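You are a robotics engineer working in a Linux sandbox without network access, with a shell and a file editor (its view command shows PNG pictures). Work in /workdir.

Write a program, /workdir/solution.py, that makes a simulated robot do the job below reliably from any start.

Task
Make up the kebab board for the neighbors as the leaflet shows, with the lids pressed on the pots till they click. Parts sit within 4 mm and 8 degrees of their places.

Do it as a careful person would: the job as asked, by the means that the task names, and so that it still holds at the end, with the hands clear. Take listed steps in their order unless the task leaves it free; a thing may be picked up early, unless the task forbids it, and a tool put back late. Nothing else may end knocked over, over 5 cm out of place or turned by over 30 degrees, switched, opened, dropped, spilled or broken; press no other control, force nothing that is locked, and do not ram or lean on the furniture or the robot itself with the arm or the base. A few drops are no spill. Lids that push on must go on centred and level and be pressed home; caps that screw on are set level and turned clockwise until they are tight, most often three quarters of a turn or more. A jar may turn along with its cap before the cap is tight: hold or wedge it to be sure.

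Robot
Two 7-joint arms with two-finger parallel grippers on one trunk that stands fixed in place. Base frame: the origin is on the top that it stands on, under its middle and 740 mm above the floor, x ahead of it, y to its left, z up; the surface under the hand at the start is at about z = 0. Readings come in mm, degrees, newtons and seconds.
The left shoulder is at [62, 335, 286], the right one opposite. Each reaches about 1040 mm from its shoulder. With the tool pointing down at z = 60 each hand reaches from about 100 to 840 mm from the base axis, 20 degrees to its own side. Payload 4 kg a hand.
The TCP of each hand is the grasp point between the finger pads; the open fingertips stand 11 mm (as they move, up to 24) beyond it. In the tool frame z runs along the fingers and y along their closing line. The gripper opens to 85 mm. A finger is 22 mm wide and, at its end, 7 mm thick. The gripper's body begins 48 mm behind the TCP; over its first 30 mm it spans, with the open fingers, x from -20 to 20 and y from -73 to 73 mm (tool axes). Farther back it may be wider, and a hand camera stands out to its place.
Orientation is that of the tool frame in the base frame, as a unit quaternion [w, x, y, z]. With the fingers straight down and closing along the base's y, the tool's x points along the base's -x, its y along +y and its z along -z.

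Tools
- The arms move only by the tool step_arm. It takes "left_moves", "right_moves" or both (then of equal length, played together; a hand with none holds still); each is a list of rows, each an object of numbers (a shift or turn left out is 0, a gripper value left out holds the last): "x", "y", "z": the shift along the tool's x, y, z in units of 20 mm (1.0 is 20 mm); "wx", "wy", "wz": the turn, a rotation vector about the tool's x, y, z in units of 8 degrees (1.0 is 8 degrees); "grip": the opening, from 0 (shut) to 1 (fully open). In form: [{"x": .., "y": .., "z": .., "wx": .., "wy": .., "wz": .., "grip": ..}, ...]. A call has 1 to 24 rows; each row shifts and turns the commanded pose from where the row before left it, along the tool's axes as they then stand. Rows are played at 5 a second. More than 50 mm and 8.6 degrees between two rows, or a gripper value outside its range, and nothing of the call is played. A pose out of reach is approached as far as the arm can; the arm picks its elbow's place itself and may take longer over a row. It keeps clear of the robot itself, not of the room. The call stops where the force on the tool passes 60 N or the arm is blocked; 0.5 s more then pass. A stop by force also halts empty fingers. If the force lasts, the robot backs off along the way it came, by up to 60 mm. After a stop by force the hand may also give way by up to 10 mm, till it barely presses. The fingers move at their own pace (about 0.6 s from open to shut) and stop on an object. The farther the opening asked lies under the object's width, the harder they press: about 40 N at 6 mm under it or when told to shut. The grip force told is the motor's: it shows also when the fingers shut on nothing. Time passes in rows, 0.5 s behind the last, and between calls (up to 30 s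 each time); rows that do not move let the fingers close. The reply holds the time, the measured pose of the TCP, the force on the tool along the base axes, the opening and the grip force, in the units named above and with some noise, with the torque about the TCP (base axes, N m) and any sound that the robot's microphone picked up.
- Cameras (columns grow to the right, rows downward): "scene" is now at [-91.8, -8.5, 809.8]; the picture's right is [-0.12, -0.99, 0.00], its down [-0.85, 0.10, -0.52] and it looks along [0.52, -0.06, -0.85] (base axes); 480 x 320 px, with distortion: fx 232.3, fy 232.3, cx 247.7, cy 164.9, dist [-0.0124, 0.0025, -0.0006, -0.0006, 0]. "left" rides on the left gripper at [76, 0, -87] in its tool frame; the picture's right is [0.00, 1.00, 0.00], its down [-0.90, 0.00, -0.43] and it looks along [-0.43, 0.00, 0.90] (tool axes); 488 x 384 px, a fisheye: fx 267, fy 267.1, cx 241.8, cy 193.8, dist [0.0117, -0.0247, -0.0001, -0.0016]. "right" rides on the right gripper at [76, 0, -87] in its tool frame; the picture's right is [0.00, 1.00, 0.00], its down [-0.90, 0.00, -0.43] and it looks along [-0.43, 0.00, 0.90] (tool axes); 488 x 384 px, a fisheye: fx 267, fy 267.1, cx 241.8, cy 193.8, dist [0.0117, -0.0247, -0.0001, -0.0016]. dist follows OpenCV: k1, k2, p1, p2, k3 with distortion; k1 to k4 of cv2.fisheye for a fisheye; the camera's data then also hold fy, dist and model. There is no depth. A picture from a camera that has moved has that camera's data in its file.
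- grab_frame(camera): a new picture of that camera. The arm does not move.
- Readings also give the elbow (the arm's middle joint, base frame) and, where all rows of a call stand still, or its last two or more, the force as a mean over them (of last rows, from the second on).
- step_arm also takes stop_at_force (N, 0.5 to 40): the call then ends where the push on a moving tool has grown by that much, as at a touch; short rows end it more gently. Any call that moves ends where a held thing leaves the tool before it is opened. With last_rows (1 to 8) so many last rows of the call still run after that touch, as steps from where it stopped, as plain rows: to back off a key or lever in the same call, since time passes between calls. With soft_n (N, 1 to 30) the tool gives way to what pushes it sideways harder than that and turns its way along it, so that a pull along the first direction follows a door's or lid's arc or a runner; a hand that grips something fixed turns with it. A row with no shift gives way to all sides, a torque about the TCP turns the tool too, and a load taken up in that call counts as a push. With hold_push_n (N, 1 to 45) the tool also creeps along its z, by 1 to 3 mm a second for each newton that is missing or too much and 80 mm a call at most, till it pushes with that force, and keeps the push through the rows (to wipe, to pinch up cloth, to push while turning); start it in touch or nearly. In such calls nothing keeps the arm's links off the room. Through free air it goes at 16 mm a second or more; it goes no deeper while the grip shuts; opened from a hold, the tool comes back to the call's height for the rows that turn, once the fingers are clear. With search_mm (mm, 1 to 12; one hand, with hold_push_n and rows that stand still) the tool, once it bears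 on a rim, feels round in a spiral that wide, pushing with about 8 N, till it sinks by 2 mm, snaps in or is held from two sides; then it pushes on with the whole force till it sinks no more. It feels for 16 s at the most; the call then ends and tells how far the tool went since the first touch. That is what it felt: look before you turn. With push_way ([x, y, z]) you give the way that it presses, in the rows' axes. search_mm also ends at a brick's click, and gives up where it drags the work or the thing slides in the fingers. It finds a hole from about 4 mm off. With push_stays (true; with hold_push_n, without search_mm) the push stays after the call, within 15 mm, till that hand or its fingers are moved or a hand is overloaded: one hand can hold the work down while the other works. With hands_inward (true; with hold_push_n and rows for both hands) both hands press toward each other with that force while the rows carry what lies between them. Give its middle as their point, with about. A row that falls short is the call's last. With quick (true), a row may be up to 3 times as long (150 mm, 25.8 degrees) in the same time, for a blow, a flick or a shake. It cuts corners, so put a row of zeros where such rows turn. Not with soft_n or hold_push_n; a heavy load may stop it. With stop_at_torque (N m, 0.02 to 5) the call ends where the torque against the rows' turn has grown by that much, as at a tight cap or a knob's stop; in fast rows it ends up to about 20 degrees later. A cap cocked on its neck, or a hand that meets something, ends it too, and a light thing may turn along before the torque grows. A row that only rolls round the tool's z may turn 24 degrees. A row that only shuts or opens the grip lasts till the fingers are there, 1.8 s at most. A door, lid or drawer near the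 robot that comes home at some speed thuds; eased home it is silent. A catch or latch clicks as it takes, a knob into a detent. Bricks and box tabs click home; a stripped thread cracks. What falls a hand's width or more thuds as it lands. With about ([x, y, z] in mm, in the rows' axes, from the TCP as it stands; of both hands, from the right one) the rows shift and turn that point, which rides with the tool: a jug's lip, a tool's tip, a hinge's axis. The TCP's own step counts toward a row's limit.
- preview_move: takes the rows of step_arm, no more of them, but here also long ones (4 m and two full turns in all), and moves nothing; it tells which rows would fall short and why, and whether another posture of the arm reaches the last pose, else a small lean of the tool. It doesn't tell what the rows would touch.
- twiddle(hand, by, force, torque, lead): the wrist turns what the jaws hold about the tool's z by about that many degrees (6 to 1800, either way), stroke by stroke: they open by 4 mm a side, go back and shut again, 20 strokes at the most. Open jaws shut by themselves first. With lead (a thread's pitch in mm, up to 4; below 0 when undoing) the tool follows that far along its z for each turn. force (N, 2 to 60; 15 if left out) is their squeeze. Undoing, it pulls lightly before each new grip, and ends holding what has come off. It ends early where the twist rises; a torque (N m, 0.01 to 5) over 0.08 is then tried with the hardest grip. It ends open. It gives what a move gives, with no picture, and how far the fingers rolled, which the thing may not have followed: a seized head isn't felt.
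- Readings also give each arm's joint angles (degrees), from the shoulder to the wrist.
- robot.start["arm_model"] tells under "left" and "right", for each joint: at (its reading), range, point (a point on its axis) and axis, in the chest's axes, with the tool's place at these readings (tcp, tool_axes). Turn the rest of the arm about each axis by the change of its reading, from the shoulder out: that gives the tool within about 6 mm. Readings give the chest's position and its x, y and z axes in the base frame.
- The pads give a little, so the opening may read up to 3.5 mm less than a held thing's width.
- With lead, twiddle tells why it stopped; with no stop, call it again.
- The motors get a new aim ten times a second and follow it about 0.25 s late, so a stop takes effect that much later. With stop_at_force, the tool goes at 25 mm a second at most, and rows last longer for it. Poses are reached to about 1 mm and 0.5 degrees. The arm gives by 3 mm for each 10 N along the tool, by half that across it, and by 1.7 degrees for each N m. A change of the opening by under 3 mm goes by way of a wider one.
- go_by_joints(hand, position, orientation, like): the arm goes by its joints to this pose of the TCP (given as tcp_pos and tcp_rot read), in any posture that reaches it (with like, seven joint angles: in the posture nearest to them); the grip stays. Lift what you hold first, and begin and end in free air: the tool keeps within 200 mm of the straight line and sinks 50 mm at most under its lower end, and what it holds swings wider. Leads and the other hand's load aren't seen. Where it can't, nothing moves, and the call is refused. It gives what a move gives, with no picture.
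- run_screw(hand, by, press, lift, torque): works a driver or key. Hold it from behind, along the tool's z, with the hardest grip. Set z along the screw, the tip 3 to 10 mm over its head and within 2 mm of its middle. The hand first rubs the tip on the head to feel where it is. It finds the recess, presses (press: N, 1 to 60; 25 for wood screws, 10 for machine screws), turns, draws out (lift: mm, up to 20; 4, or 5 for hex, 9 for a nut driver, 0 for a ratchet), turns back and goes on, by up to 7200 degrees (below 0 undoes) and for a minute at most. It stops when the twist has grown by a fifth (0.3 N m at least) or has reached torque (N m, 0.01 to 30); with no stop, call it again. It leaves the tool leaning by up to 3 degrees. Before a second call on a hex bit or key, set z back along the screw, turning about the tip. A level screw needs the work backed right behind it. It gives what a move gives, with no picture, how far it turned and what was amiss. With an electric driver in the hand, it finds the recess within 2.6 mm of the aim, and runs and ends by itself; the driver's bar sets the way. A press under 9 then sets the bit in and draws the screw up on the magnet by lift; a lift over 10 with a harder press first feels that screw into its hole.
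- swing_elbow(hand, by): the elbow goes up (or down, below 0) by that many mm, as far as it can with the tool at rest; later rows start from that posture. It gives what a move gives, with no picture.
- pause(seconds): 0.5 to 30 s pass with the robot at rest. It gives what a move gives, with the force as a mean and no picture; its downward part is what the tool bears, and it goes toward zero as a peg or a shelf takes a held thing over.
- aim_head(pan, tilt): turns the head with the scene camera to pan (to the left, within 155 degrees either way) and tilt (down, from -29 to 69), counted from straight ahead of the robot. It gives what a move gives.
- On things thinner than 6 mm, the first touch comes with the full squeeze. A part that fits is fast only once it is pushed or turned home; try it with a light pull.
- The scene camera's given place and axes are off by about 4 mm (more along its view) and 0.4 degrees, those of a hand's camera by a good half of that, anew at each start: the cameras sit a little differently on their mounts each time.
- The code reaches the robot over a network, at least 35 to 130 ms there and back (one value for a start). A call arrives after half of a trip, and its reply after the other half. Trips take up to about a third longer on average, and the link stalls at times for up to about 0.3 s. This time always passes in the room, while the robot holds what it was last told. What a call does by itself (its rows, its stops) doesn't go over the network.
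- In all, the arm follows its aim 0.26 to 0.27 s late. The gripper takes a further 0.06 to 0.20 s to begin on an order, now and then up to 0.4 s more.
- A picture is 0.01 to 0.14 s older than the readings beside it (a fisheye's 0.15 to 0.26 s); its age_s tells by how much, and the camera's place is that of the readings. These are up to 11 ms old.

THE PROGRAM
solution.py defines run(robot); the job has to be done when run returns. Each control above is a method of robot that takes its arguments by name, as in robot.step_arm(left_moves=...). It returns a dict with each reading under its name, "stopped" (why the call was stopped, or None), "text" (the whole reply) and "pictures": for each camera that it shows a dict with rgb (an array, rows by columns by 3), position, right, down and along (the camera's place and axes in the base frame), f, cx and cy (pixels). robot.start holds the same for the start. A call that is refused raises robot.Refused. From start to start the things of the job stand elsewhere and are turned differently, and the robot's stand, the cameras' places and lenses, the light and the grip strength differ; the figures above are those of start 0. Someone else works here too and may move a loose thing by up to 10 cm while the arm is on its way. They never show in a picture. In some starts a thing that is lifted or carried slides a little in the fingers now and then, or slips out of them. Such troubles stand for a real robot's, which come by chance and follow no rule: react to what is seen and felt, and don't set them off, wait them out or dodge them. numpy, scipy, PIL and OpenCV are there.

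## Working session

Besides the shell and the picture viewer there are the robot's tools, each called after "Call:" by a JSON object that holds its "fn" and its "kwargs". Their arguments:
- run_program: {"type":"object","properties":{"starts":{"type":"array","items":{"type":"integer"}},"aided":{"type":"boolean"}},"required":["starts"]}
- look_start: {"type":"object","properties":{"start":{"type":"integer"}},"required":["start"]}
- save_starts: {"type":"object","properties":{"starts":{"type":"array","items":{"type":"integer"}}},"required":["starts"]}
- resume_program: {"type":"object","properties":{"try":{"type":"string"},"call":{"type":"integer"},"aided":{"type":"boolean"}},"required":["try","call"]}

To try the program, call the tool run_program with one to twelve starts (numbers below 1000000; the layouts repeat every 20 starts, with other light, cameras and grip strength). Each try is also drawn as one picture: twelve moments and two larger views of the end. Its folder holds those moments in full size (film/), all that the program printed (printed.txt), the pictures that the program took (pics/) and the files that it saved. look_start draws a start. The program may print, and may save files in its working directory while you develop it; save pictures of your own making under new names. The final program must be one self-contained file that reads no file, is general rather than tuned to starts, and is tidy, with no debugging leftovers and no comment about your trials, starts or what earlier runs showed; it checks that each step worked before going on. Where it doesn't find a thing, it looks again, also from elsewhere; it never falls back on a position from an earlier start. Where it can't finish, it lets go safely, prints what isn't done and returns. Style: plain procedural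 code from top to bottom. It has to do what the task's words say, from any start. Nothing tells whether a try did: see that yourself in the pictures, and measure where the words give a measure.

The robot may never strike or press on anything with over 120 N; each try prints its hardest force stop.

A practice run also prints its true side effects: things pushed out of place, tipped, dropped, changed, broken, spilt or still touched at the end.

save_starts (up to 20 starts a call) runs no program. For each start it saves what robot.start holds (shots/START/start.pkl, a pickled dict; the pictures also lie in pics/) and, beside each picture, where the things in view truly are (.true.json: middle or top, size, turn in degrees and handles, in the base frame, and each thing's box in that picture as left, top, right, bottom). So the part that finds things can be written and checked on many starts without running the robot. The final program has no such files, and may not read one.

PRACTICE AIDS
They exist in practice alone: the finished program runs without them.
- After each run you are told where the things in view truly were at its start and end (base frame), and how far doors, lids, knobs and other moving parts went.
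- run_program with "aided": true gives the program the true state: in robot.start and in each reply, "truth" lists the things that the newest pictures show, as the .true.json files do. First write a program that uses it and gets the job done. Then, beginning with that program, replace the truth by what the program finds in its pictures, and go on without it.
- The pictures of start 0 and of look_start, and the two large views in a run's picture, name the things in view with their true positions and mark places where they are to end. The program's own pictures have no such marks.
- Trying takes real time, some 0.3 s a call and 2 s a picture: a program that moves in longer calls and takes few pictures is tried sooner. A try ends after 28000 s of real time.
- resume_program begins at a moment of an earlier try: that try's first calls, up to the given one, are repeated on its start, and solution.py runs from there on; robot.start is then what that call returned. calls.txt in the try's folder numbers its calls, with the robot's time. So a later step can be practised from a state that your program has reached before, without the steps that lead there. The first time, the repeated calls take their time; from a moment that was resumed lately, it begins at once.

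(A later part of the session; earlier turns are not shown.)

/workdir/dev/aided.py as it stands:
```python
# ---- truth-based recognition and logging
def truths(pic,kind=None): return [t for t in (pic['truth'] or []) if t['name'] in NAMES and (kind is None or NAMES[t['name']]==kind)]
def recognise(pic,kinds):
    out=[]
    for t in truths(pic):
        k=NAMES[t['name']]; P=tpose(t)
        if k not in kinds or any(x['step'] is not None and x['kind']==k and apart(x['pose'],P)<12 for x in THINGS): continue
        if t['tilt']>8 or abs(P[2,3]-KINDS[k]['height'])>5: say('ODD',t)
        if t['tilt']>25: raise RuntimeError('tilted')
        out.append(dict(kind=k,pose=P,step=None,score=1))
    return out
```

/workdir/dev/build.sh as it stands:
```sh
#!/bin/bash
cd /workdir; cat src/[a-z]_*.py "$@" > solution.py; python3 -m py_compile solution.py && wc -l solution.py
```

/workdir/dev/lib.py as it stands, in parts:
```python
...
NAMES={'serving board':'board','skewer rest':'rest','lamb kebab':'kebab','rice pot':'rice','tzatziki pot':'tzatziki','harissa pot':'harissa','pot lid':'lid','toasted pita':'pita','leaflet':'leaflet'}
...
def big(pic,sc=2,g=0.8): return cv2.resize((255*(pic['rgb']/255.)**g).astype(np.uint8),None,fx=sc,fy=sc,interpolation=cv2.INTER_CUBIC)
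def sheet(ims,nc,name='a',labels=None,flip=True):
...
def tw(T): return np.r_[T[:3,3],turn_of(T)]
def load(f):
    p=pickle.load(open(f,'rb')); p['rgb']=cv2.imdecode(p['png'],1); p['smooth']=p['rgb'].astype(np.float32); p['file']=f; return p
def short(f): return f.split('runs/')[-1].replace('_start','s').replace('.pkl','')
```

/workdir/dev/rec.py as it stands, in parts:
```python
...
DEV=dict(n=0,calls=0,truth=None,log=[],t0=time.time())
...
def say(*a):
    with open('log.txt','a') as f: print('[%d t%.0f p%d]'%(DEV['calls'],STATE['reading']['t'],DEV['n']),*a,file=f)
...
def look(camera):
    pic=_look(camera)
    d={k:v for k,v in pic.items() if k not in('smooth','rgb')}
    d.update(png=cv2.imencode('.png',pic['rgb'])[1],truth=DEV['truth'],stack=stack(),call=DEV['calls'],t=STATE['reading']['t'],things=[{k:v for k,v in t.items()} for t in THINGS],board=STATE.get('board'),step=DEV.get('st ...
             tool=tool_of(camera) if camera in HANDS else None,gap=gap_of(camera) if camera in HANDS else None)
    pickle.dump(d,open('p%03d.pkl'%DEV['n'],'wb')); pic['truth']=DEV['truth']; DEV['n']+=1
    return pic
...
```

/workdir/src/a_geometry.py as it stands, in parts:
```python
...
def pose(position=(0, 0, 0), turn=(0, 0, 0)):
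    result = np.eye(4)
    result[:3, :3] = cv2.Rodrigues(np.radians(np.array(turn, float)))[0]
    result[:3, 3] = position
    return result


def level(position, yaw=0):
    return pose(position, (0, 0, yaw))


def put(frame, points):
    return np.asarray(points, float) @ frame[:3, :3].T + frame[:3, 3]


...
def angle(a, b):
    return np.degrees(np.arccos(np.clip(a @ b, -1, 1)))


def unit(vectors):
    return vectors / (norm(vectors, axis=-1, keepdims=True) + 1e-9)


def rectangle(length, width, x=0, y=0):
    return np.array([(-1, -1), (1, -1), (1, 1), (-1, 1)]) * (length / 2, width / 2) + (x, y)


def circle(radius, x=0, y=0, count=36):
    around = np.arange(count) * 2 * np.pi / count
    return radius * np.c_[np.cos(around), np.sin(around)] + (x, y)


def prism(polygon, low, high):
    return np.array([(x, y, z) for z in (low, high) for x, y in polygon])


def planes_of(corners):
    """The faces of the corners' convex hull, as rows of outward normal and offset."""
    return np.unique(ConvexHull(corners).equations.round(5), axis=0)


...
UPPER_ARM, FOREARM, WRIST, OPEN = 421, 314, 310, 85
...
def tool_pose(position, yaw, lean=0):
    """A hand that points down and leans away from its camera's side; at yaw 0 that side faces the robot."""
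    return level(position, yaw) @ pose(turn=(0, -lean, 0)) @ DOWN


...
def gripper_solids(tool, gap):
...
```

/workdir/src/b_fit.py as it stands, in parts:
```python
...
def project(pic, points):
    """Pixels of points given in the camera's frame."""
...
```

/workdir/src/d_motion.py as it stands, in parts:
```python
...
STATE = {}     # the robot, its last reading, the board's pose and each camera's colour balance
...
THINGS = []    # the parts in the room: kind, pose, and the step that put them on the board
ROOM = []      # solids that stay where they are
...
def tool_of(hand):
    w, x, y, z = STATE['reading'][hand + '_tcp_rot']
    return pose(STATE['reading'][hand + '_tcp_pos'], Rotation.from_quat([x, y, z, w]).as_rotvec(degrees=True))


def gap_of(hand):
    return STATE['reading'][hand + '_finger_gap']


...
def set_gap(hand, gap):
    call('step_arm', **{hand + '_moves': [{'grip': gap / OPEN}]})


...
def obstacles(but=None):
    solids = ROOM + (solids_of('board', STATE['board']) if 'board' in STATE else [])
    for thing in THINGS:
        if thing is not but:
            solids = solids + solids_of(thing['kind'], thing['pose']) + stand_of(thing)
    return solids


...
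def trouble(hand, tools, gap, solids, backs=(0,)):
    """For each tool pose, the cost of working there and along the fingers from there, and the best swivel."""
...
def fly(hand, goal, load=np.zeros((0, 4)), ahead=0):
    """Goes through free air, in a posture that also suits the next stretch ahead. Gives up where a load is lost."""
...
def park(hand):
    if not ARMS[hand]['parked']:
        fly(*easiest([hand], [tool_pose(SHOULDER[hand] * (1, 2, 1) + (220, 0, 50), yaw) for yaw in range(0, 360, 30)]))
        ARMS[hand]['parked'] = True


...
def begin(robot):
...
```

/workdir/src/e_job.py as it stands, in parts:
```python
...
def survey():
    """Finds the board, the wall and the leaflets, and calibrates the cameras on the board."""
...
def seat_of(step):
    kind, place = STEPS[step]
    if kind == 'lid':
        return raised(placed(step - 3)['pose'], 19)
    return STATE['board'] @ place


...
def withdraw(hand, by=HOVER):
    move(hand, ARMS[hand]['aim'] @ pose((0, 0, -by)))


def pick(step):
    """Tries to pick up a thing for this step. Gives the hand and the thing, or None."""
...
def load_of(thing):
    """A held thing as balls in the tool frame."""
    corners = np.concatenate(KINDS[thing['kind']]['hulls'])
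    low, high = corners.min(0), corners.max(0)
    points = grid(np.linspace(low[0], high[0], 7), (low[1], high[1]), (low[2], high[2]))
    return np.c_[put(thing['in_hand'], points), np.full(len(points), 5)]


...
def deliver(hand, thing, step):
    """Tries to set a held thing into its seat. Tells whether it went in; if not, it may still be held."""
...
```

```bash
cd /workdir && cat > dev/s3.py <<'EOF'
exec(open('/workdir/dev/lib.py').read())
for d,steps in (('013_start7',(1,7)),('013_start10',(0,1,7)),('013_start6',(0,12)),('013_start5',(6,)),('013_start4',(14,)),('013_start8',(0,))):
    last=None
    for f in sorted(glob.glob('runs/'+d+'/p*.pkl')):
        p=pickle.load(open(f,'rb'))
        if p['step'] not in steps: continue
        if 'measure' not in p['stack'] or not p['held']: continue
        h=p['held']; k=h['kind']
        if last!=p['step']: ih=h['in_hand'].copy(); print()
        last=p['step']
        ts=[t for t in p['truth'] if NAMES.get(t['name'])==k]
        P=p['tool']@ih
        if not ts: continue
        t=min(ts,key=lambda t:norm(np.array(t['centre'])-P[:3,3]))
        e=inv(p['tool'])[:3,:3]@(np.array(t['centre'])-P[:3,3]); tilt=angle(P[:3,2],np.array([0,0,1.]))
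        print(short(f),p['step'],k,'off',e,'tilt %.0f true %d'%(tilt,t['tilt']),'gap',p['gap'],'z',t['centre'][2], 'believed',tw(inv(ih)@h['in_hand']))
EOF
python3 dev/s3.py; awk '/STEP 7 /,/STEP 8 /' runs/013_start7/log.txt | cut -c1-170 | head -32;  awk '/STEP 7 /,/STEP 8 /' runs/013_start10/log.txt | cut -c1-170 | head -20
```

```text
013s7/p017 1 rest off [-0.28  0.39  6.96] tilt 0 true 0 gap 7.8 z 112.0 believed [-0.  0.  0.  0.  0. -0.]
013s7/p018 1 rest off [-0.17  0.26  6.96] tilt 0 true 0 gap 7.8 z 59.0 believed [-0.35 -0.43 -6.21 -0.13 -0.01 -0.03]

013s7/p055 7 tzatziki off [-0.96  0.2   0.17] tilt 0 true 0 gap 52.6 z 120.0 believed [ 0. -0.  0.  0. -0.  0.]
013s7/p056 7 tzatziki off [-1.26  0.54  0.77] tilt 4 true 4 gap 52.6 z 58.0 believed [ 0.86 -1.68 -1.1  -3.42 -2.23  0.01]
013s7/p057 7 tzatziki off [-1.12  0.71  0.11] tilt 1 true 2 gap 52.6 z 115.0 believed [ 2.17 -3.99  4.53 -0.42 -0.48  0.01]
013s7/p058 7 tzatziki off [-1.66 -0.35  0.49] tilt 3 true 4 gap 52.6 z 60.0 believed [ 0.63 -1.41 -0.95 -2.05 -1.5   0.01]
013s7/p059 7 tzatziki off [-1.27 -0.43  0.01] tilt 3 true 5 gap 52.6 z 115.0 believed [ 3.1  -5.86  5.2  -2.57 -1.63  0.01]
013s7/p060 7 tzatziki off [-1.01 -0.56  0.43] tilt 2 true 4 gap 52.6 z 59.0 believed [ 0.57 -1.38 -0.85 -1.74 -1.22  0.01]
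013s7/p061 7 tzatziki off [-1.78  0.42  0.39] tilt 1 true 2 gap 52.6 z 115.0 believed [ 1.67 -3.24  4.37  1.18  0.48  0.01]
013s7/p062 7 tzatziki off [-1.44 -0.45  0.38] tilt 1 true 4 gap 52.6 z 59.0 believed [ 0.39 -1.03 -0.57 -0.34 -0.48  0.01]

013s10/p012 0 rest off [ 0.11 -0.01 -0.07] tilt 0 true 0 gap 8.1 z 119.0 believed [ 0.  0.  0.  0. -0. -0.]
013s10/p013 0 rest off [ 0.73 -0.57  0.43] tilt 1 true 1 gap 8.1 z 60.0 believed [-0.43 -0.41 -0.43 -0.01  0.56  0.03]
013s10/p014 0 rest off [ 0.54 -0.11  0.13] tilt 0 true 0 gap 8.1 z 119.0 believed [ 0.08 -0.52  0.1  -0.01 -0.08  0.08]
013s10/p015 0 rest off [ 0.79 -0.51  0.03] tilt 0 true 0 gap 8.1 z 59.0 believed [ 0.08 -0.56  0.07 -0.01 -0.04  0.15]

013s10/p019 1 rest off [ 0.74 -0.28  0.22] tilt 0 true 0 gap 8.0 z 119.0 believed [-0.  0.  0. -0.  0.  0.]
013s10/p020 1 rest off [ 0.72  0.32 -0.18] tilt 0 true 1 gap 8.0 z 60.0 believed [-0.45 -0.46 -0.21 -0.03  0.27 -0.14]

013s10/p049 7 tzatziki off [-1.55  0.3  -0.24] tilt 0 true 0 gap 50.8 z 120.0 believed [-0. -0.  0. -0.  0.  0.]
013s10/p050 7 tzatziki off [-0.78 -0.29 -0.67] tilt 5 true 5 gap 50.8 z 60.0 believed [-2.09 -1.88  0.11 -4.06  4.04  0.  ]
013s10/p051 7 tzatziki off [-0.51  0.16 -0.71] tilt 1 true 1 gap 50.8 z 115.0 believed [-3.8  -3.25  5.82 -0.62  0.99 -0.03]
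013s10/p052 7 tzatziki off [-0.73  0.04 -0.56] tilt 6 true 6 gap 50.8 z 59.0 believed [-2.   -1.42 -0.04 -3.79  3.99 -0.02]
013s10/p053 7 tzatziki off [-0.63  0.46 -0.17] tilt 1 true 1 gap 50.8 z 114.0 believed [-4.24 -3.5   6.08 -0.86  1.21 -0.04]
013s10/p054 7 tzatziki off [-0.55 -0.15 -0.01] tilt 5 true 5 gap 50.8 z 59.0 believed [-1.99 -1.36 -0.09 -3.77  3.94 -0.04]
013s10/p055 7 tzatziki off [-0.98  0.45 -0.4 ] tilt 1 true 1 gap 50.8 z 115.0 believed [-3.51 -2.81  5.49 -0.58  0.95 -0.04]
013s10/p056 7 tzatziki off [-1.29  0.29 -0.66] tilt 5 true 5 gap 50.8 z 61.0 believed [-1.89 -1.25 -0.2  -3.71  3.9  -0.04]

013s6/p012 0 rest off [ 1.45 -0.24 20.86] tilt 0 true 1 gap 8.0 z 98.0 believed [ 0.  0.  0. -0. -0. -0.]
013s6/p013 0 rest off [ 0.27 -0.1  20.77] tilt 5 true 4 gap 8.0 z 46.0 believed [-1.34  0.2  -6.    0.17  5.48 -0.09]
013s6/p014 0 rest off [-1.47  0.03 20.66] tilt 11 true 4 gap 8.0 z 103.0 believed [-2.25  0.06 -3.71  0.13 10.49 -0.31]
013s6/p015 0 rest off [-3.33  0.41 20.2 ] tilt 15 true 4 gap 8.0 z 45.0 believed [-3.22  0.1  -4.05  0.18 15.28 -0.25]

013s6/p070 12 pita off [0.69 0.36 6.22] tilt 0 true 0 gap 9.1 z 121.0 believed [ 0.  0.  0.  0. -0. -0.]
013s6/p071 12 pita off [ 0.66 -0.64  5.82] tilt 0 true 0 gap 9.1 z 69.0 believed [ 0.14  0.1  -0.82  0.    0.01  0.04]
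013s6/p072 12 pita off [ 0.29 -0.22  5.82] tilt 0 true 0 gap 9.1 z 122.0 believed [ 0.22  0.2  -1.4   0.01  0.03  0.09]
013s6/p073 12 pita off [ 0.34 -0.36  5.92] tilt 0 true 0 gap 9.1 z 71.0 believed [ 0.3   0.28 -2.14  0.02  0.    0.13]
013s6/p074 12 pita off [0.15 0.27 5.82] tilt 0 true 1 gap 9.1 z 124.0 believed [ 0.32  0.31 -2.71  0.02 -0.05  0.15]
013s6/p075 12 pita off [ 0.09 -0.04  5.82] tilt 0 true 1 gap 9.1 z 70.0 believed [ 0.32  0.3  -3.29  0.02 -0.13  0.15]

013s5/p043 6 rice off [-1.21 -0.23  0.27] tilt 0 true 0 gap 52.3 z 120.0 believed [ 0. -0.  0. -0. -0.  0.]
013s5/p044 6 rice off [-0.89 -0.56 -0.27] tilt 6 true 6 gap 52.3 z 60.0 believed [-0.05 -2.58 -0.39 -5.82 -0.28  0.02]
013s5/p045 6 rice off [-0.85 -0.   -0.15] tilt 6 true 6 gap 52.3 z 121.0 believed [-0.1  -2.87 -0.35 -6.03 -0.39  0.03]
013s5/p046 6 rice off [-0.24 -0.16  0.25] tilt 6 true 6 gap 52.3 z 59.0 believed [-0.03 -2.61 -0.53 -5.86 -0.48  0.04]
013s5/p047 6 rice off [-1.2  0.3  0.3] tilt 6 true 6 gap 52.3 z 121.0 believed [-0.02 -2.67 -0.29 -5.74 -0.61  0.05]
013s5/p048 6 rice off [-0.42 -0.17 -0.14] tilt 4 true 4 gap 52.3 z 60.0 believed [ 0.11 -0.57 -1.59 -4.38 -0.65  0.03]

013s4/p082 14 pita off [-0.13 -0.3   2.15] tilt 0 true 3 gap 9.3 z 125.0 believed [ 0. -0.  0. -0. -0. -0.]
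013s4/p083 14 pita off [0.81 0.13 2.19] tilt 0 true 3 gap 9.3 z 73.0 believed [-0.04 -0.06 -0.21 -0.06  0.    0.  ]
013s4/p084 14 pita off [ 1.05 -0.18  2.17] tilt 0 true 3 gap 9.3 z 125.0 believed [-0.13 -0.07 -0.49 -0.11  0.02  0.03]
013s4/p085 14 pita off [ 0.01 -0.3   1.96] tilt 0 true 3 gap 9.3 z 72.0 believed [-0.01 -0.06 -0.24 -0.13  0.01  0.04]

013s8/p012 0 rest off [ 0.71 -0.31  2.46] tilt 0 true 0 gap 7.6 z 117.0 believed [ 0.  0.  0.  0. -0.  0.]
013s8/p013 0 rest off [0.88 0.19 2.96] tilt 1 true 1 gap 7.6 z 59.0 believed [-0.   -0.25 -2.44 -0.07  0.42 -0.18]
013s8/p014 0 rest off [0.83 0.18 2.47] tilt 1 true 1 gap 7.6 z 118.0 believed [-0.73 -0.37 -1.92 -0.15  1.51 -0.2 ]
013s8/p015 0 rest off [0.21 0.21 2.86] tilt 1 true 1 gap 7.6 z 60.0 believed [-0.01 -0.4  -2.44 -0.15  0.41 -0.22]
[256 t380 p50] STEP 7 tzatziki
[256 t380 p50]   plan tzatziki [ 375. -396.   21.] cost 11 right lean 10
[262 t387 p52]   fit pick tzatziki q 0.17 v 1.00 moved [-6.6 -1.2  0.2  0.   0.   0. ] err [87.6 34.3  0.2] yaw 0.0 tilt 0/0
[264 t389 p52]  pick -> None
[264 t389 p52]   plan tzatziki [ 375. -396.   21.] cost 11 right lean 10
[267 t392 p53]  pick -> None
[267 t392 p53]   plan tzatziki [ 284. -436.   21.] cost 13 right lean 10
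[273 t398 p55]   fit pick tzatziki q 0.62 v 1.00 moved [ 0.6 -0.7  0.1  0.   0.  -0. ] err [0.9 0.  0.1] yaw 0.0 tilt 0/0
[275 t401 p55]   feel free [ -7.5   0.3 -34.2] at [ 284.5 -435.2   44. ] F [-0.3, -0.2, 0.2]
[278 t405 p55]  pick -> ('right', 'gap', 52.6, (array([ 295.8, -437. ,  143.6,  169.9,   10. ]), array([-53,  20, -39, 124,  17,  51,  -7])))
[281 t409 p56]   fit measure tzatziki q 0.59 v 0.89 moved [ 0.9 -1.7 -1.1 -3.4 -2.2  0. ] err [ 2.7  1.1 -1.1] yaw 0.0 tilt 4/0
[281 t409 p56]   fit measure board q 0.85 v 0.30 moved [ 0.   0.1  0.   0.   0.  -0. ] err [0.5 0.2 0. ] yaw 0.1 tilt 0/0
[282 t411 p56]     steer off [-2.6 -1.1  1.5 -0.4  0.  -0.2]
[284 t412 p57]   fit measure tzatziki q 0.54 v 0.89 moved [ 1.5 -2.6  5.4  3.   1.8 -0. ] err [5.7 2.6 4.6] yaw 0.0 tilt 3/4
[284 t412 p57]   fit measure board q 0.85 v 0.26 moved [ 0.  -0.3  0.   0.   0.  -0. ] err [0.1 0.2 0. ] yaw 0.1 tilt 0/0
[285 t414 p57]     steer off [ 0.8  0.1 -1.1  0.  -0.5  0.2]
[286 t414 p57]     steer off [-0.2 -0.2 -0.6 -0.2 -0.2  0.2]
[287 t416 p57]     steer off [-0.2 -0.2 -2.2 -0.  -0.2  0.1]
[288 t417 p57]   feel touch [  0.    0.  -18.2] at [ 292.9 -182.9   71.8] F [-0.8, 0.4, 0.4]
[289 t418 p57]  deliver -> False gap 52.6 [ 293.1 -183.2  103.  -160.1   10.4] [ -7  33 -52 123  30  49 -45]
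[292 t420 p58]   fit measure tzatziki q 0.56 v 0.89 moved [-1.6  2.6 -5.5 -1.6 -1.   0. ] err [ 2.3  1.4 -1.1] yaw 0.0 tilt 2/2
[292 t420 p58]   fit measure board q 0.85 v 0.29 moved [ 0.2 -0.1  0.   0.   0.   0. ] err [ 0.1 -0.1  0. ] yaw 0.1 tilt 0/0
[293 t422 p58]     steer off [-1.2 -0.8 -0.4  0.3 -0.2 -0.1]
[295 t423 p59]   fit measure tzatziki q 0.51 v 0.89 moved [ 2.6 -4.7  5.9 -0.5 -0.1  0. ] err [8.3 2.4 5. ] yaw 0.0 tilt 0/4
[295 t423 p59]   fit measure board q 0.86 v 0.26 moved [0.  0.2 0.  0.  0.  0. ] err [ 0.3 -0.1  0. ] yaw 0.2 tilt 0/0
[296 t425 p59]     steer off [-0.4  0.4 -0.3 -0.4  0.2  0.1]
[297 t426 p59]     steer off [ 0.8 -0.6 -0.6  0.3 -0.1 -0. ]
[298 t427 p59]     steer off [ 0.5 -0.6 -2.5  0.2 -0.1 -0. ]
[299 t428 p59]   feel touch [  0.    0.  -18.4] at [ 292.9 -182.7   71.6] F [0.4, 0.1, 0.1]
[300 t429 p59]  deliver -> False gap 52.6 [ 291.9 -180.9  100.6 -160.    13.2] [ -7  36 -52 121  29  51 -44]
[303 t431 p60]   fit measure tzatziki q 0.56 v 0.89 moved [-2.7  4.7 -5.8  0.8  0.4 -0. ] err [ 2.7  0.3 -1.2] yaw 0.0 tilt 1/5
[303 t431 p60]   fit measure board q 0.85 v 0.31 moved [-0.  -0.2  0.   0.   0.  -0.1] err [ 0.1 -0.1  0. ] yaw 0.1 tilt 0/0
[232 t319 p47] STEP 7 tzatziki
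[232 t319 p47]   plan tzatziki [ 203. -358.   21.] cost 47 left lean 10
[232 t319 p47]   route right seed 0 stops 2 cpu 0.0 [ 280. -660.  336.]
[234 t326 p47]   route left seed 0 stops 2 cpu 0.1 [ 216.  -343.   151.9]
[241 t340 p49]   fit pick tzatziki q 0.66 v 1.00 moved [-0.8 -0.4 -0.2  0.   0.   0. ] err [ 0.7  0.5 -0.2] yaw 0.0 tilt 0/0
[243 t343 p49]   feel free [ -4.   -2.9 -35.5] at [ 204.7 -357.1   43. ] F [0.9, 0.8, 0.2]
[246 t347 p49]  pick -> ('left', 'gap', 50.8, (array([ 210.5, -347.7,  141.9, -130.7,    9.7]), array([  64,   60,  -29,   43,   18,   74, -132])))
[249 t352 p50]   fit measure tzatziki q 0.62 v 0.86 moved [-2.1 -1.9  0.1 -4.1  4.   0. ] err [ 4.3  0.2 -0.4] yaw 0.0 tilt 6/0
[249 t352 p50]   fit measure board q 0.87 v 0.36 moved [-0.2  0.   0.   0.   0.   0. ] err [ 0.6 -0.3  0. ] yaw 0.0 tilt 0/0
[250 t354 p50]     steer off [-0.5  0.1 -0.6 -0.2  0.3 -0. ]
[252 t355 p51]   fit measure tzatziki q 0.58 v 0.86 moved [-2.1 -1.8  5.5  3.4 -3.  -0. ] err [ 6.1 -0.5  4.5] yaw 0.0 tilt 4/5
[252 t355 p51]   fit measure board q 0.86 v 0.23 moved [ 0.1 -0.2  0.   0.   0.   0.1] err [ 0.4 -0.4  0. ] yaw 0.1 tilt 0/0
[253 t356 p51]     steer off [ 0.4  0.3 -0.6  0.  -0.2  0. ]
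[254 t358 p51]     steer off [ 0.8 -0.1 -1.1 -0.1 -0.4  0. ]
[255 t359 p51]     steer off [-0.1 -0.1 -3.2  0.   0.2  0. ]
[256 t360 p51]   feel touch [  0.    0.  -19.1] at [328.   24.   71.1] F [0.3, -0.6, -0.6]
[257 t361 p51]  deliver -> False gap 50.8 [ 327.8   23.6  100.9 -178.5   10.7] [ 15  41 -42 102  23  53 -68]
[260 t363 p52]   fit measure tzatziki q 0.62 v 0.86 moved [ 1.9  1.9 -5.8 -3.2  3.  -0. ] err [ 2.8 -0.2 -0.9] yaw 0.0 tilt 5/1
[260 t363 p52]   fit measure board q 0.87 v 0.34 moved [-0.2  0.1  0.   0.   0.  -0.1] err [ 0.5 -0.1  0. ] yaw 0.0 tilt 0/0
[261 t365 p52]     steer off [-0.2 -0.9  0.4 -0.1 -0.3 -0.3]
```

```bash
cd /workdir && cat > dev/v2.py <<'EOF'
exec(open('/workdir/dev/lib.py').read())
fs=['runs/013_start7/p055.pkl','runs/013_start7/p056.pkl','runs/013_start5/p043.pkl','runs/013_start6/p070.pkl','runs/013_start6/p012.pkl','runs/013_start1/p060.pkl']
sheet([big(load(f),1.15) for f in fs],3,labels=[short(f) for f in fs])
EOF
python3 dev/v2.py; grep -n "LOST" runs/013_*/log.txt; cat dev/v1.py
```

```text
runs/013_start1/log.txt:203:[326 t452 p65] LOST lid [ 451.4 -476.7  148.6]
runs/013_start6/log.txt:168:[278 t425 p54] LOST harissa [ 101.6 -214.5  142.9]
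runs/013_start8/log.txt:156:[260 t389 p52] LOST tzatziki [ 350.  -197.8  204. ]
exec(open('/workdir/dev/lib.py').read())
# usage: v1.py kind size scale files...
kind=sys.argv[1]; size=int(sys.argv[2]); sc=int(sys.argv[3]); ims=[];lab=[]
for f in sys.argv[4:]:
    p=load(f); ts=[t for t in p['truth'] if NAMES.get(t['name'])==kind]; c=put(p['tool'],(0,0,40)) if p['tool'] is not None else np.zeros(3)
    t=min(ts,key=lambda t:norm(t['centre']-c)); T=tpose(t); im=big(p,sc)
    u,v=(project(p,put(inv(p['eye']),T[:3,3]))+.5)*sc
    ims.append(cv2.getRectSubPix(im,(size,size),(u,v))[::-1,::-1].copy()); lab.append(short(f)+' tilt %d'%t['tilt'])
    px=edge_samples(kind,T,p,T,np.eye(4),False,[])[0]
    for a,b in px: cv2.circle(im,(int((a+.5)*sc),int((b+.5)*sc)),1,(0,255,0),-1)
    ims.append(cv2.getRectSubPix(im,(size,size),(u,v))[::-1,::-1].copy()); lab.append('')
sheet(ims,4,labels=lab)
```

View /workdir/out/a.png

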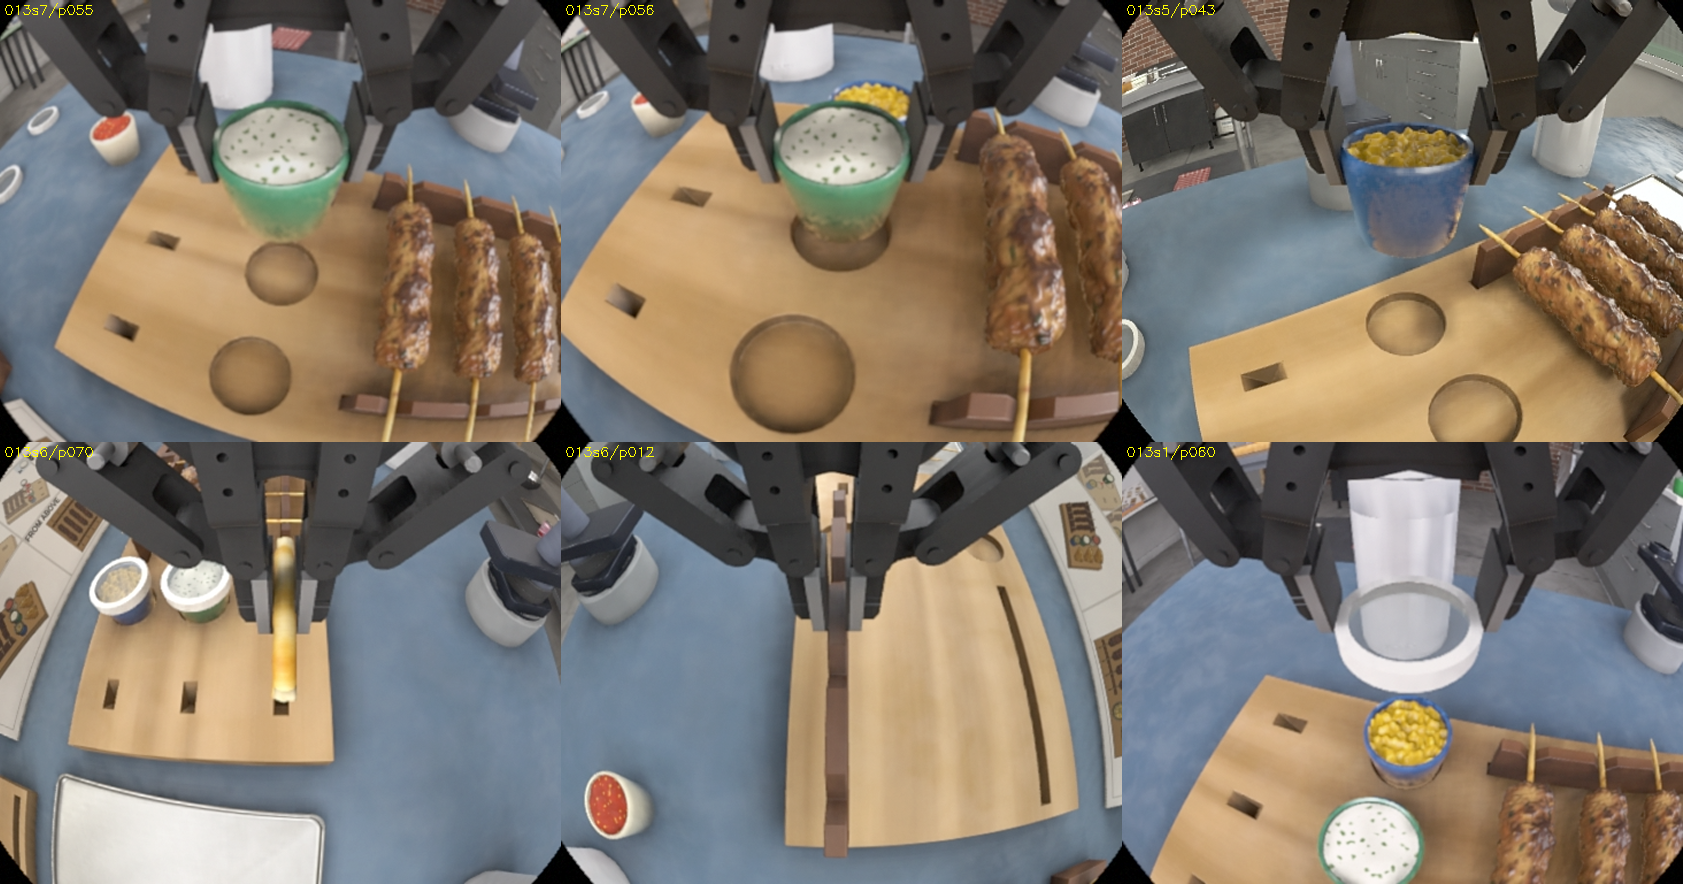

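```bash
cd /workdir && cat > dev/x1.py <<'EOF'
def tube(a,b,r):
    R=Rotation.align_vectors([b-a],[(0,0,1)])[0].as_matrix(); T=np.eye(4); T[:3,:3]=R; T[:3,3]=a
    return planes_of(put(T,prism(circle(r,count=8),0,norm(b-a))))
def arm_solids(hand):
    tool=tool_of(hand); wrist=put(tool,(0,0,-WRIST)); elbow=np.array(STATE['reading'][hand+'_elbow'])
    return gripper_solids(tool,gap_of(hand))+[planes_of(put(tool,prism(rectangle(60,110,75),-125,-74))),tube(put(tool,(0,0,-100)),wrist,48),tube(wrist,elbow,55)]
def aim(c,z,roll,back):
    R=Rotation.align_vectors([z],[(0,0,1)])[0].as_matrix(); T=np.eye(4); T[:3,:3]=R; T[:3,3]=c
    return T@level((0,0,0),roll)@pose((-10,0,-back))
def job(robot):
    begin(robot); survey()
    k=int(robot.start['right_tcp_pos'][0]*10)%2
    import os
    which=os.getcwd().endswith('3')
    for step in ((6,7,8,9) if which else (0,1,2,12)):
        DEV['step']=step
        for _ in range(3):
            r=pick(step)
            if r: break
        A,thing=r; B='left' if A=='right' else 'right'; s=1 if A=='left' else -1
        for pres in (0,1):
            c=np.array([380,40*s,270.])
            z=unit(np.array([0,-s,-1. if pres==0 else -0.1]))
            tools=[aim(c,z,r,0) for r in ((0,90,180,270))]
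            cost=trouble(A,tools,50,obstacles())[0]
            if pres==0: cost=cost+1000*np.array([abs(t[0,1])>0.7 for t in tools])
            park(B)
            fly(A,tools[cost.argmin()],load=load_of(thing))
            extra=arm_solids(A); n=len(ROOM); ROOM.extend(extra)
            P=tool_of(A)@thing['in_hand']
            for zz,back in ((((0,s,-1),130),((0.5,s,-0.6),90),((0,s,-0.2),70)) if pres==0 else (((0,s,0),70),((0.6,s,-0.3),90),((0,s*0.2,-1),110))):
                tools=[aim(P[:3,3],unit(np.array(zz,float)),r,back) for r in range(0,360,30)]
                cost=trouble(B,tools,OPEN,obstacles())[0]
                say('view',step,pres,zz,cost.min())
                if cost.min()>150: continue
                try: fly(B,tools[cost.argmin()])
                except RuntimeError as e: say(e); continue
                DEV['held']=dict(thing,other=tool_of(A),other_gap=gap_of(A),place=P); look(B)
            park(B); del ROOM[n:]
        STATE['clicked']=False
        fly(A,tool_pose((330,200*s,250),0),load=load_of(thing))
        if not deliver(A,thing,step):
            set_gap(A,70); withdraw(A); THINGS.append(dict(thing,pose=seat_of(step),step=step))
        set_gap(A,OPEN)
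EOF
cp src/e_job.py /tmp/e_job_v1.py
sed -i 's/(4, 0.3, 4, 0.5, 6, 0.5) if kind != .pita. else/(4, 0.3, 4, 0.5, 6, 0.5) if kind == "rest" else/' src/e_job.py
dev/build.sh dev/rec.py dev/aided.py dev/log.py dev/x1.py
```

```text
1226 solution.py
```

Call:
{"fn": "run_program", "kwargs": {"starts": [2,3], "aided": true}}

```text
start 2: the program ran to its end; ended at 469 s after 234 calls; force stops 0; side effects: none; picture: runs/014_start2/film.png
truly, at the start (base frame, mm): serving board middle [307.0, 180.0, 14.0], turned -90.0 degrees; skewer rest middle [441.0, 550.0, 31.0], turned -98.0 degrees; skewer rest middle [480.0, 544.0, 31.0], turned -98.0 degrees; lamb kebab middle [235.0, 599.0, 17.0], turned 0.0 degrees; lamb kebab middle [621.0, 511.0, 13.0], turned -88.0 degrees; lamb kebab middle [199.0, 519.0, 17.0], turned -172.0 degrees; lamb kebab middle [240.0, 440.0, 17.0], turned 4.0 degrees; rice pot middle [124.0, -25.0, 21.0], turned 43.0 degrees; toasted pita middle [486.0, -109.0, 47.0], turned -92.0 degrees; tzatziki pot middle [189.0, -132.0, 21.0], turned -98.0 degrees; toasted pita middle [482.0, -209.0, 47.0], turned -92.0 degrees; harissa pot middle [366.0, -262.0, 21.0], turned 133.0 degrees; toasted pita middle [479.0, -309.0, 47.0], turned -92.0 degrees; pot lid middle [650.0, -107.0, 5.0], turned -6.0 degrees; pot lid middle [207.0, -237.0, 5.0], turned 143.0 degrees; pot lid middle [345.0, -121.0, 5.0], turned -75.0 degrees
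truly, at the end (base frame, mm): serving board middle [307.0, 180.0, 14.0], turned -90.0 degrees; skewer rest middle [383.0, 272.0, 39.0], turned 90.0 degrees; skewer rest middle [232.0, 273.0, 39.0], turned -90.0 degrees; lamb kebab middle [306.0, 197.0, 56.0], turned 0.0 degrees; lamb kebab middle [621.0, 511.0, 13.0], turned -88.0 degrees; lamb kebab middle [199.0, 519.0, 17.0], turned -172.0 degrees; lamb kebab middle [240.0, 440.0, 17.0], turned 4.0 degrees; rice pot middle [124.0, -25.0, 21.0], turned 43.0 degrees; toasted pita middle [378.0, 27.0, 47.0], turned -90.0 degrees; tzatziki pot middle [189.0, -132.0, 21.0], turned -98.0 degrees; toasted pita middle [482.0, -209.0, 47.0], turned -92.0 degrees; harissa pot middle [366.0, -262.0, 21.0], turned 133.0 degrees; toasted pita middle [479.0, -309.0, 47.0], turned -92.0 degrees; pot lid middle [650.0, -107.0, 5.0], turned -6.0 degrees; pot lid middle [207.0, -237.0, 5.0], turned 143.0 degrees; pot lid middle [345.0, -121.0, 5.0], turned -75.0 degrees

start 3: the program ran to its end; ended at 507 s after 241 calls; force stops 0; side effects: none; picture: runs/014_start3/film.png
truly, at the start (base frame, mm): serving board middle [293.0, 47.0, 14.0], turned -90.0 degrees; skewer rest middle [529.0, 377.0, 31.0], turned -53.0 degrees; skewer rest middle [561.0, 401.0, 31.0], turned -53.0 degrees; lamb kebab middle [277.0, 485.0, 17.0], turned -8.0 degrees; lamb kebab middle [271.0, 432.0, 17.0], turned -7.0 degrees; lamb kebab middle [265.0, 380.0, 17.0], turned -5.0 degrees; lamb kebab middle [260.0, 327.0, 17.0], turned -4.0 degrees; rice pot middle [306.0, -342.0, 21.0], turned -178.0 degrees; toasted pita middle [393.0, -227.0, 47.0], turned -87.0 degrees; tzatziki pot middle [207.0, -308.0,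 21.0], turned -117.0 degrees; toasted pita middle [399.0, -327.0, 47.0], turned -87.0 degrees; harissa pot middle [99.0, -436.0, 21.0], turned 164.0 degrees; toasted pita middle [405.0, -427.0, 47.0], turned -87.0 degrees; pot lid middle [580.0, -287.0, 5.0], turned -90.0 degrees; pot lid middle [223.0, -409.0, 5.0], turned -116.0 degrees; pot lid middle [307.0, -208.0, 5.0], turned 166.0 degrees
truly, at the end (base frame, mm): serving board middle [293.0, 47.0, 14.0], turned -90.0 degrees; skewer rest middle [529.0, 377.0, 31.0], turned -53.0 degrees; skewer rest middle [561.0, 401.0, 31.0], turned -53.0 degrees; lamb kebab middle [277.0, 485.0, 17.0], turned -8.0 degrees; lamb kebab middle [271.0, 432.0, 17.0], turned -7.0 degrees; lamb kebab middle [265.0, 380.0, 17.0], turned -5.0 degrees; lamb kebab middle [260.0, 327.0, 17.0], turned -4.0 degrees; rice pot middle [221.0, -13.0, 40.0], turned 31.0 degrees; toasted pita middle [393.0, -227.0, 47.0], turned -87.0 degrees; tzatziki pot middle [293.0, -12.0, 40.0], turned 105.0 degrees; toasted pita middle [399.0, -327.0, 47.0], turned -87.0 degrees; harissa pot middle [365.0, -14.0, 40.0], turned 60.0 degrees; toasted pita middle [405.0, -427.0, 47.0], turned -87.0 degrees; pot lid middle [221.0, -13.0, 59.0], turned -16.0 degrees; pot lid middle [223.0, -409.0, 5.0], turned -116.0 degrees; pot lid middle [307.0, -208.0, 5.0], turned 166.0 degrees
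```

```bash
cd /workdir && grep -h "view\|REFUSED\|!!\|no clear\|Error" runs/014_start[23]/log.txt | cut -c1-150 | head -70; cat > dev/v2.py <<'EOF'
exec(open('/workdir/dev/lib.py').read())
ims=[];lab=[]
for f in sorted(glob.glob(sys.argv[1]+'/p*.pkl')):
    p=load(f)
    if not p['held'] or 'other' not in p['held'] or p['stack'][-1]!='job' or p['step'] not in eval(sys.argv[2]): continue
    P=p['held']['place']; sc=2; im=big(p,sc)
    u,v=(project(p,put(inv(p['eye']),P[:3,3]))+.5)*sc
    s=int(sys.argv[3]); ims.append(cv2.getRectSubPix(im,(s,s),(u,v))[::-1,::-1].copy()); lab.append(short(f))
sheet(ims,6,labels=lab)
EOF
python3 dev/v2.py runs/014_start3 "(6,7,8,9)" 280
```

```text
[50 t110 p12] view 0 0 (0, 1, -1) 2.2935639656126443
[53 t115 p13] view 0 0 (0.5, 1, -0.6) 235.4966934165359
[53 t115 p13] view 0 0 (0, 1, -0.2) 2.6756067095790086
[57 t125 p14] REFUSED go_by_joints it found no way there; nothing moved {'hand': 'left', 'position': [390.0, 40.0, 270.0], 'orientation': [-4.10872259
[59 t135 p14] view 0 1 (0, 1, 0) 4.952812082535437
[62 t141 p15] view 0 1 (0.6, 1, -0.3) 1276.4304177190043
[62 t141 p15] view 0 1 (0, 0.2, -1) 4.612873518951201
[68 t156 p16] REFUSED go_by_joints it found no way there; nothing moved {'hand': 'left', 'position': [330.0, 200.0, 250.0], 'orientation': [6.12323399
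[68 t156 p16] REFUSED go_by_joints it found no way there; nothing moved {'hand': 'left', 'position': [228.28230962005242, 83.44261619896415, 274.37218
[69 t162 p16] REFUSED go_by_joints it found no way there; nothing moved {'hand': 'left', 'position': [230.4952396957158, 125.91926325474523, 247.31207
[98 t210 p20] view 1 0 (0, 1, -1) 2.259346266806034
[101 t214 p21] view 1 0 (0.5, 1, -0.6) 199.33273852672087
[101 t214 p21] view 1 0 (0, 1, -0.2) 2.617770409134048
[106 t228 p22] view 1 1 (0, 1, 0) 4.971579366456962
[109 t235 p23] view 1 1 (0.6, 1, -0.3) 1748.4314126495572
[109 t235 p23] view 1 1 (0, 0.2, -1) 4.751021769089429
[115 t249 p24] REFUSED go_by_joints it found no way there; nothing moved {'hand': 'left', 'position': [219.19757733301836, 85.61045423643054, 274.7785
[115 t249 p24] REFUSED go_by_joints it found no way there; nothing moved {'hand': 'left', 'position': [219.19757733301836, 85.61045423643054, 274.7785
[144 t303 p28] view 2 0 (0, 1, -1) 2.257603623433953
[147 t307 p29] view 2 0 (0.5, 1, -0.6) 194.0372222473726
[147 t307 p29] view 2 0 (0, 1, -0.2) 2.7019921765490684
[152 t321 p30] view 2 1 (0, 1, 0) 5.057180754347125
[155 t328 p31] view 2 1 (0.6, 1, -0.3) 1514.4235272527637
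[155 t328 p31] view 2 1 (0, 0.2, -1) 4.827361432112092
[161 t342 p32] REFUSED go_by_joints it found no way there; nothing moved {'hand': 'left', 'position': [217.98303245701814, 86.01976905485205, 274.7058
[161 t342 p32] REFUSED go_by_joints it found no way there; nothing moved {'hand': 'left', 'position': [217.98303245701814, 86.01976905485205, 274.7058
[190 t398 p36] view 12 0 (0, 1, -1) 2.3049836691236267
[193 t402 p37] view 12 0 (0.5, 1, -0.6) 291.83909984670214
[193 t402 p37] view 12 0 (0, 1, -0.2) 2.5564532621564613
[198 t416 p38] view 12 1 (0, 1, 0) 4.86210626194065
[201 t422 p39] view 12 1 (0.6, 1, -0.3) 1644.4130499894768
[201 t422 p39] view 12 1 (0, 0.2, -1) 4.600218511828244
[207 t436 p40] REFUSED go_by_joints it found no way there; nothing moved {'hand': 'left', 'position': [218.2807211700295, 85.61236817412598, 275.11152
[207 t436 p40] REFUSED go_by_joints it found no way there; nothing moved {'hand': 'left', 'position': [218.2807211700295, 85.61236817412598, 275.11152
[50 t103 p12] view 6 0 (0, -1, -1) 2.3873500807891133
[53 t107 p13] view 6 0 (0.5, -1, -0.6) 222.76840747427096
[53 t107 p13] view 6 0 (0, -1, -0.2) 2.7496087396478566
[57 t118 p14] REFUSED go_by_joints it found no way there; nothing moved {'hand': 'right', 'position': [390.0, -40.0, 270.0], 'orientation': [4.1087225
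[59 t127 p14] view 6 1 (0, -1, 0) 5.0328552297872475
[62 t134 p15] view 6 1 (0.6, -1, -0.3) 1376.8332035882197
[62 t134 p15] view 6 1 (0, -0.2, -1) 4.747339758375608
[68 t151 p16] REFUSED go_by_joints it found no way there; nothing moved {'hand': 'right', 'position': [330.0, -200.0, 250.0], 'orientation': [6.123233
[68 t151 p16] REFUSED go_by_joints it found no way there; nothing moved {'hand': 'right', 'position': [228.065639982604, -83.36659009286305, 274.47138
[69 t157 p16] REFUSED go_by_joints it found no way there; nothing moved {'hand': 'right', 'position': [230.21536281082894, -125.88509644608527, 247.33
[100 t217 p20] view 7 0 (0, 1, -1) 2.3440940187395443
[103 t222 p21] view 7 0 (0.5, 1, -0.6) 231.7920347231979
[103 t222 p21] view 7 0 (0, 1, -0.2) 2.8308985898668215
[108 t236 p22] view 7 1 (0, 1, 0) 5.010264304444791
[111 t242 p23] view 7 1 (0.6, 1, -0.3) 1509.2266198220116
[111 t242 p23] view 7 1 (0, 0.2, -1) 4.774823219196697
[117 t256 p24] REFUSED go_by_joints it found no way there; nothing moved {'hand': 'left', 'position': [217.53083515021268, 85.85142936970121, 274.9658
[117 t256 p24] REFUSED go_by_joints it found no way there; nothing moved {'hand': 'left', 'position': [217.53083515021268, 85.85142936970121, 274.9658
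[147 t311 p28] view 8 0 (0, -1, -1) 2.3502801404927594
[150 t315 p29] view 8 0 (0.5, -1, -0.6) 179.79798322468255
[150 t315 p29] view 8 0 (0, -1, -0.2) 3.0102950565684417
[155 t329 p30] view 8 1 (0, -1, 0) 5.339426365043133
[158 t336 p31] view 8 1 (0.6, -1, -0.3) 1673.8626411997366
[158 t336 p31] view 8 1 (0, -0.2, -1) 4.816061700376503
[164 t352 p32] REFUSED go_by_joints it found no way there; nothing moved {'hand': 'right', 'position': [217.3293271629574, -85.78844673237612, 275.259
[164 t352 p32] REFUSED go_by_joints it found no way there; nothing moved {'hand': 'right', 'position': [217.3293271629574, -85.78844673237612, 275.259
[195 t409 p36] view 9 0 (0, -1, -1) 2.3665996259149558
[198 t413 p37] view 9 0 (0.5, -1, -0.6) 148.41892948528113
[202 t423 p38] view 9 0 (0, -1, -0.2) 10.070755708550925
[209 t460 p39] view 9 1 (0, -1, 0) 5.189211118416569
[212 t467 p40] view 9 1 (0.6, -1, -0.3) 2121.489044027442
[212 t467 p40] view 9 1 (0, -0.2, -1) 4.814612707938223
[230 t502 p43] feel/shift/move !! heard: snap
```

View /workdir/out/a.png

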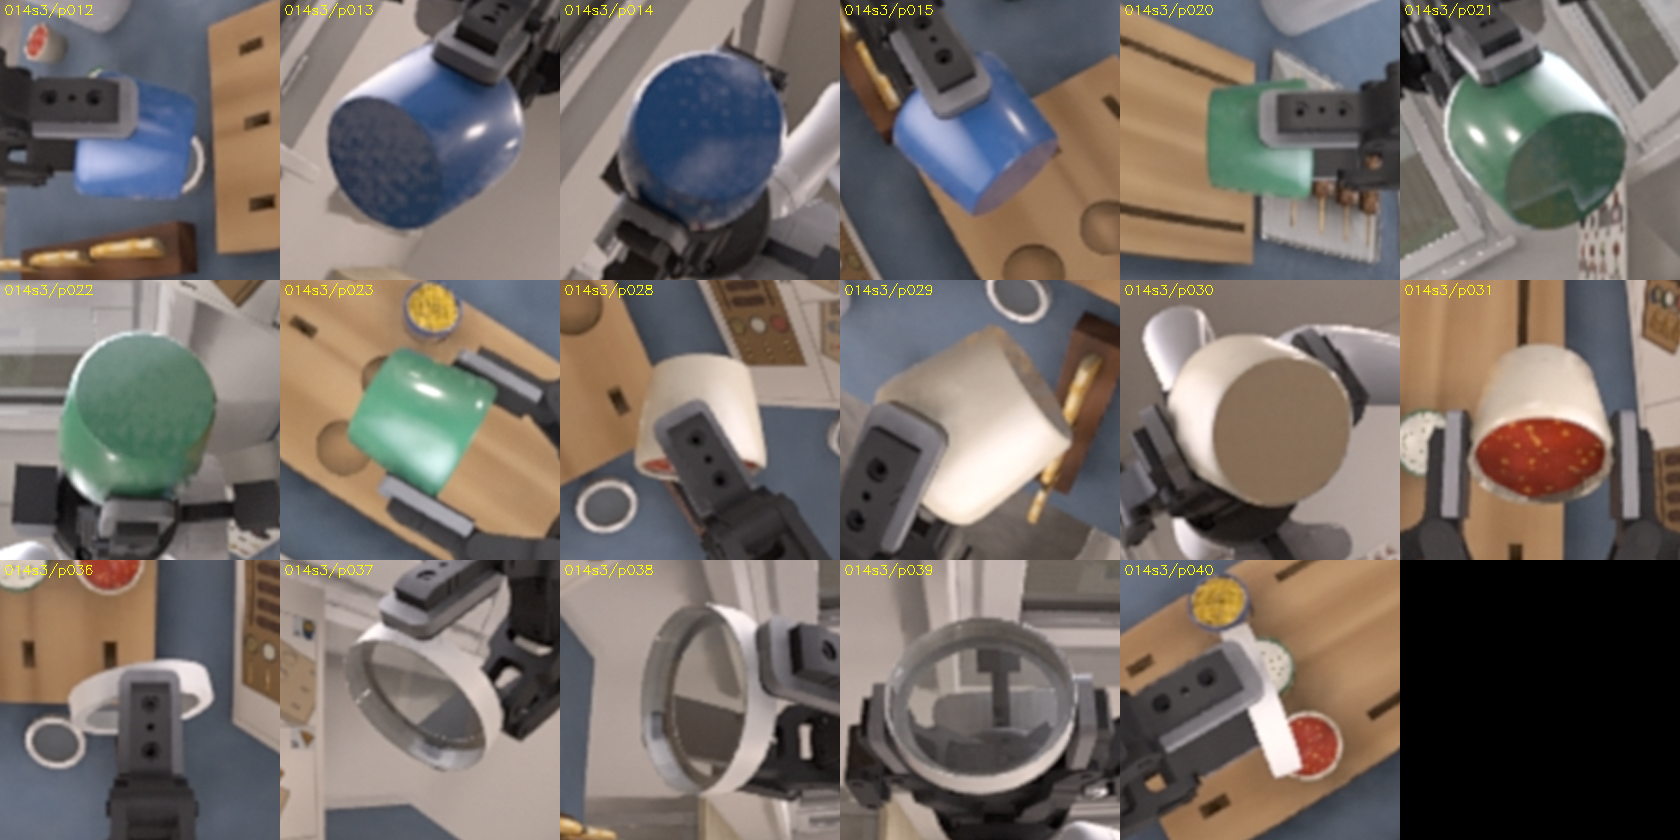

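```bash
cd /workdir && sed -i 's/sheet(ims,6/sheet(ims,4/' dev/v2.py && sed -i 's/sc=2; im/sc=float(sys.argv[4]); im/' dev/v2.py && python3 dev/v2.py runs/014_start2 "(2,12)" 420 2.2
```

```text
(no output)
```

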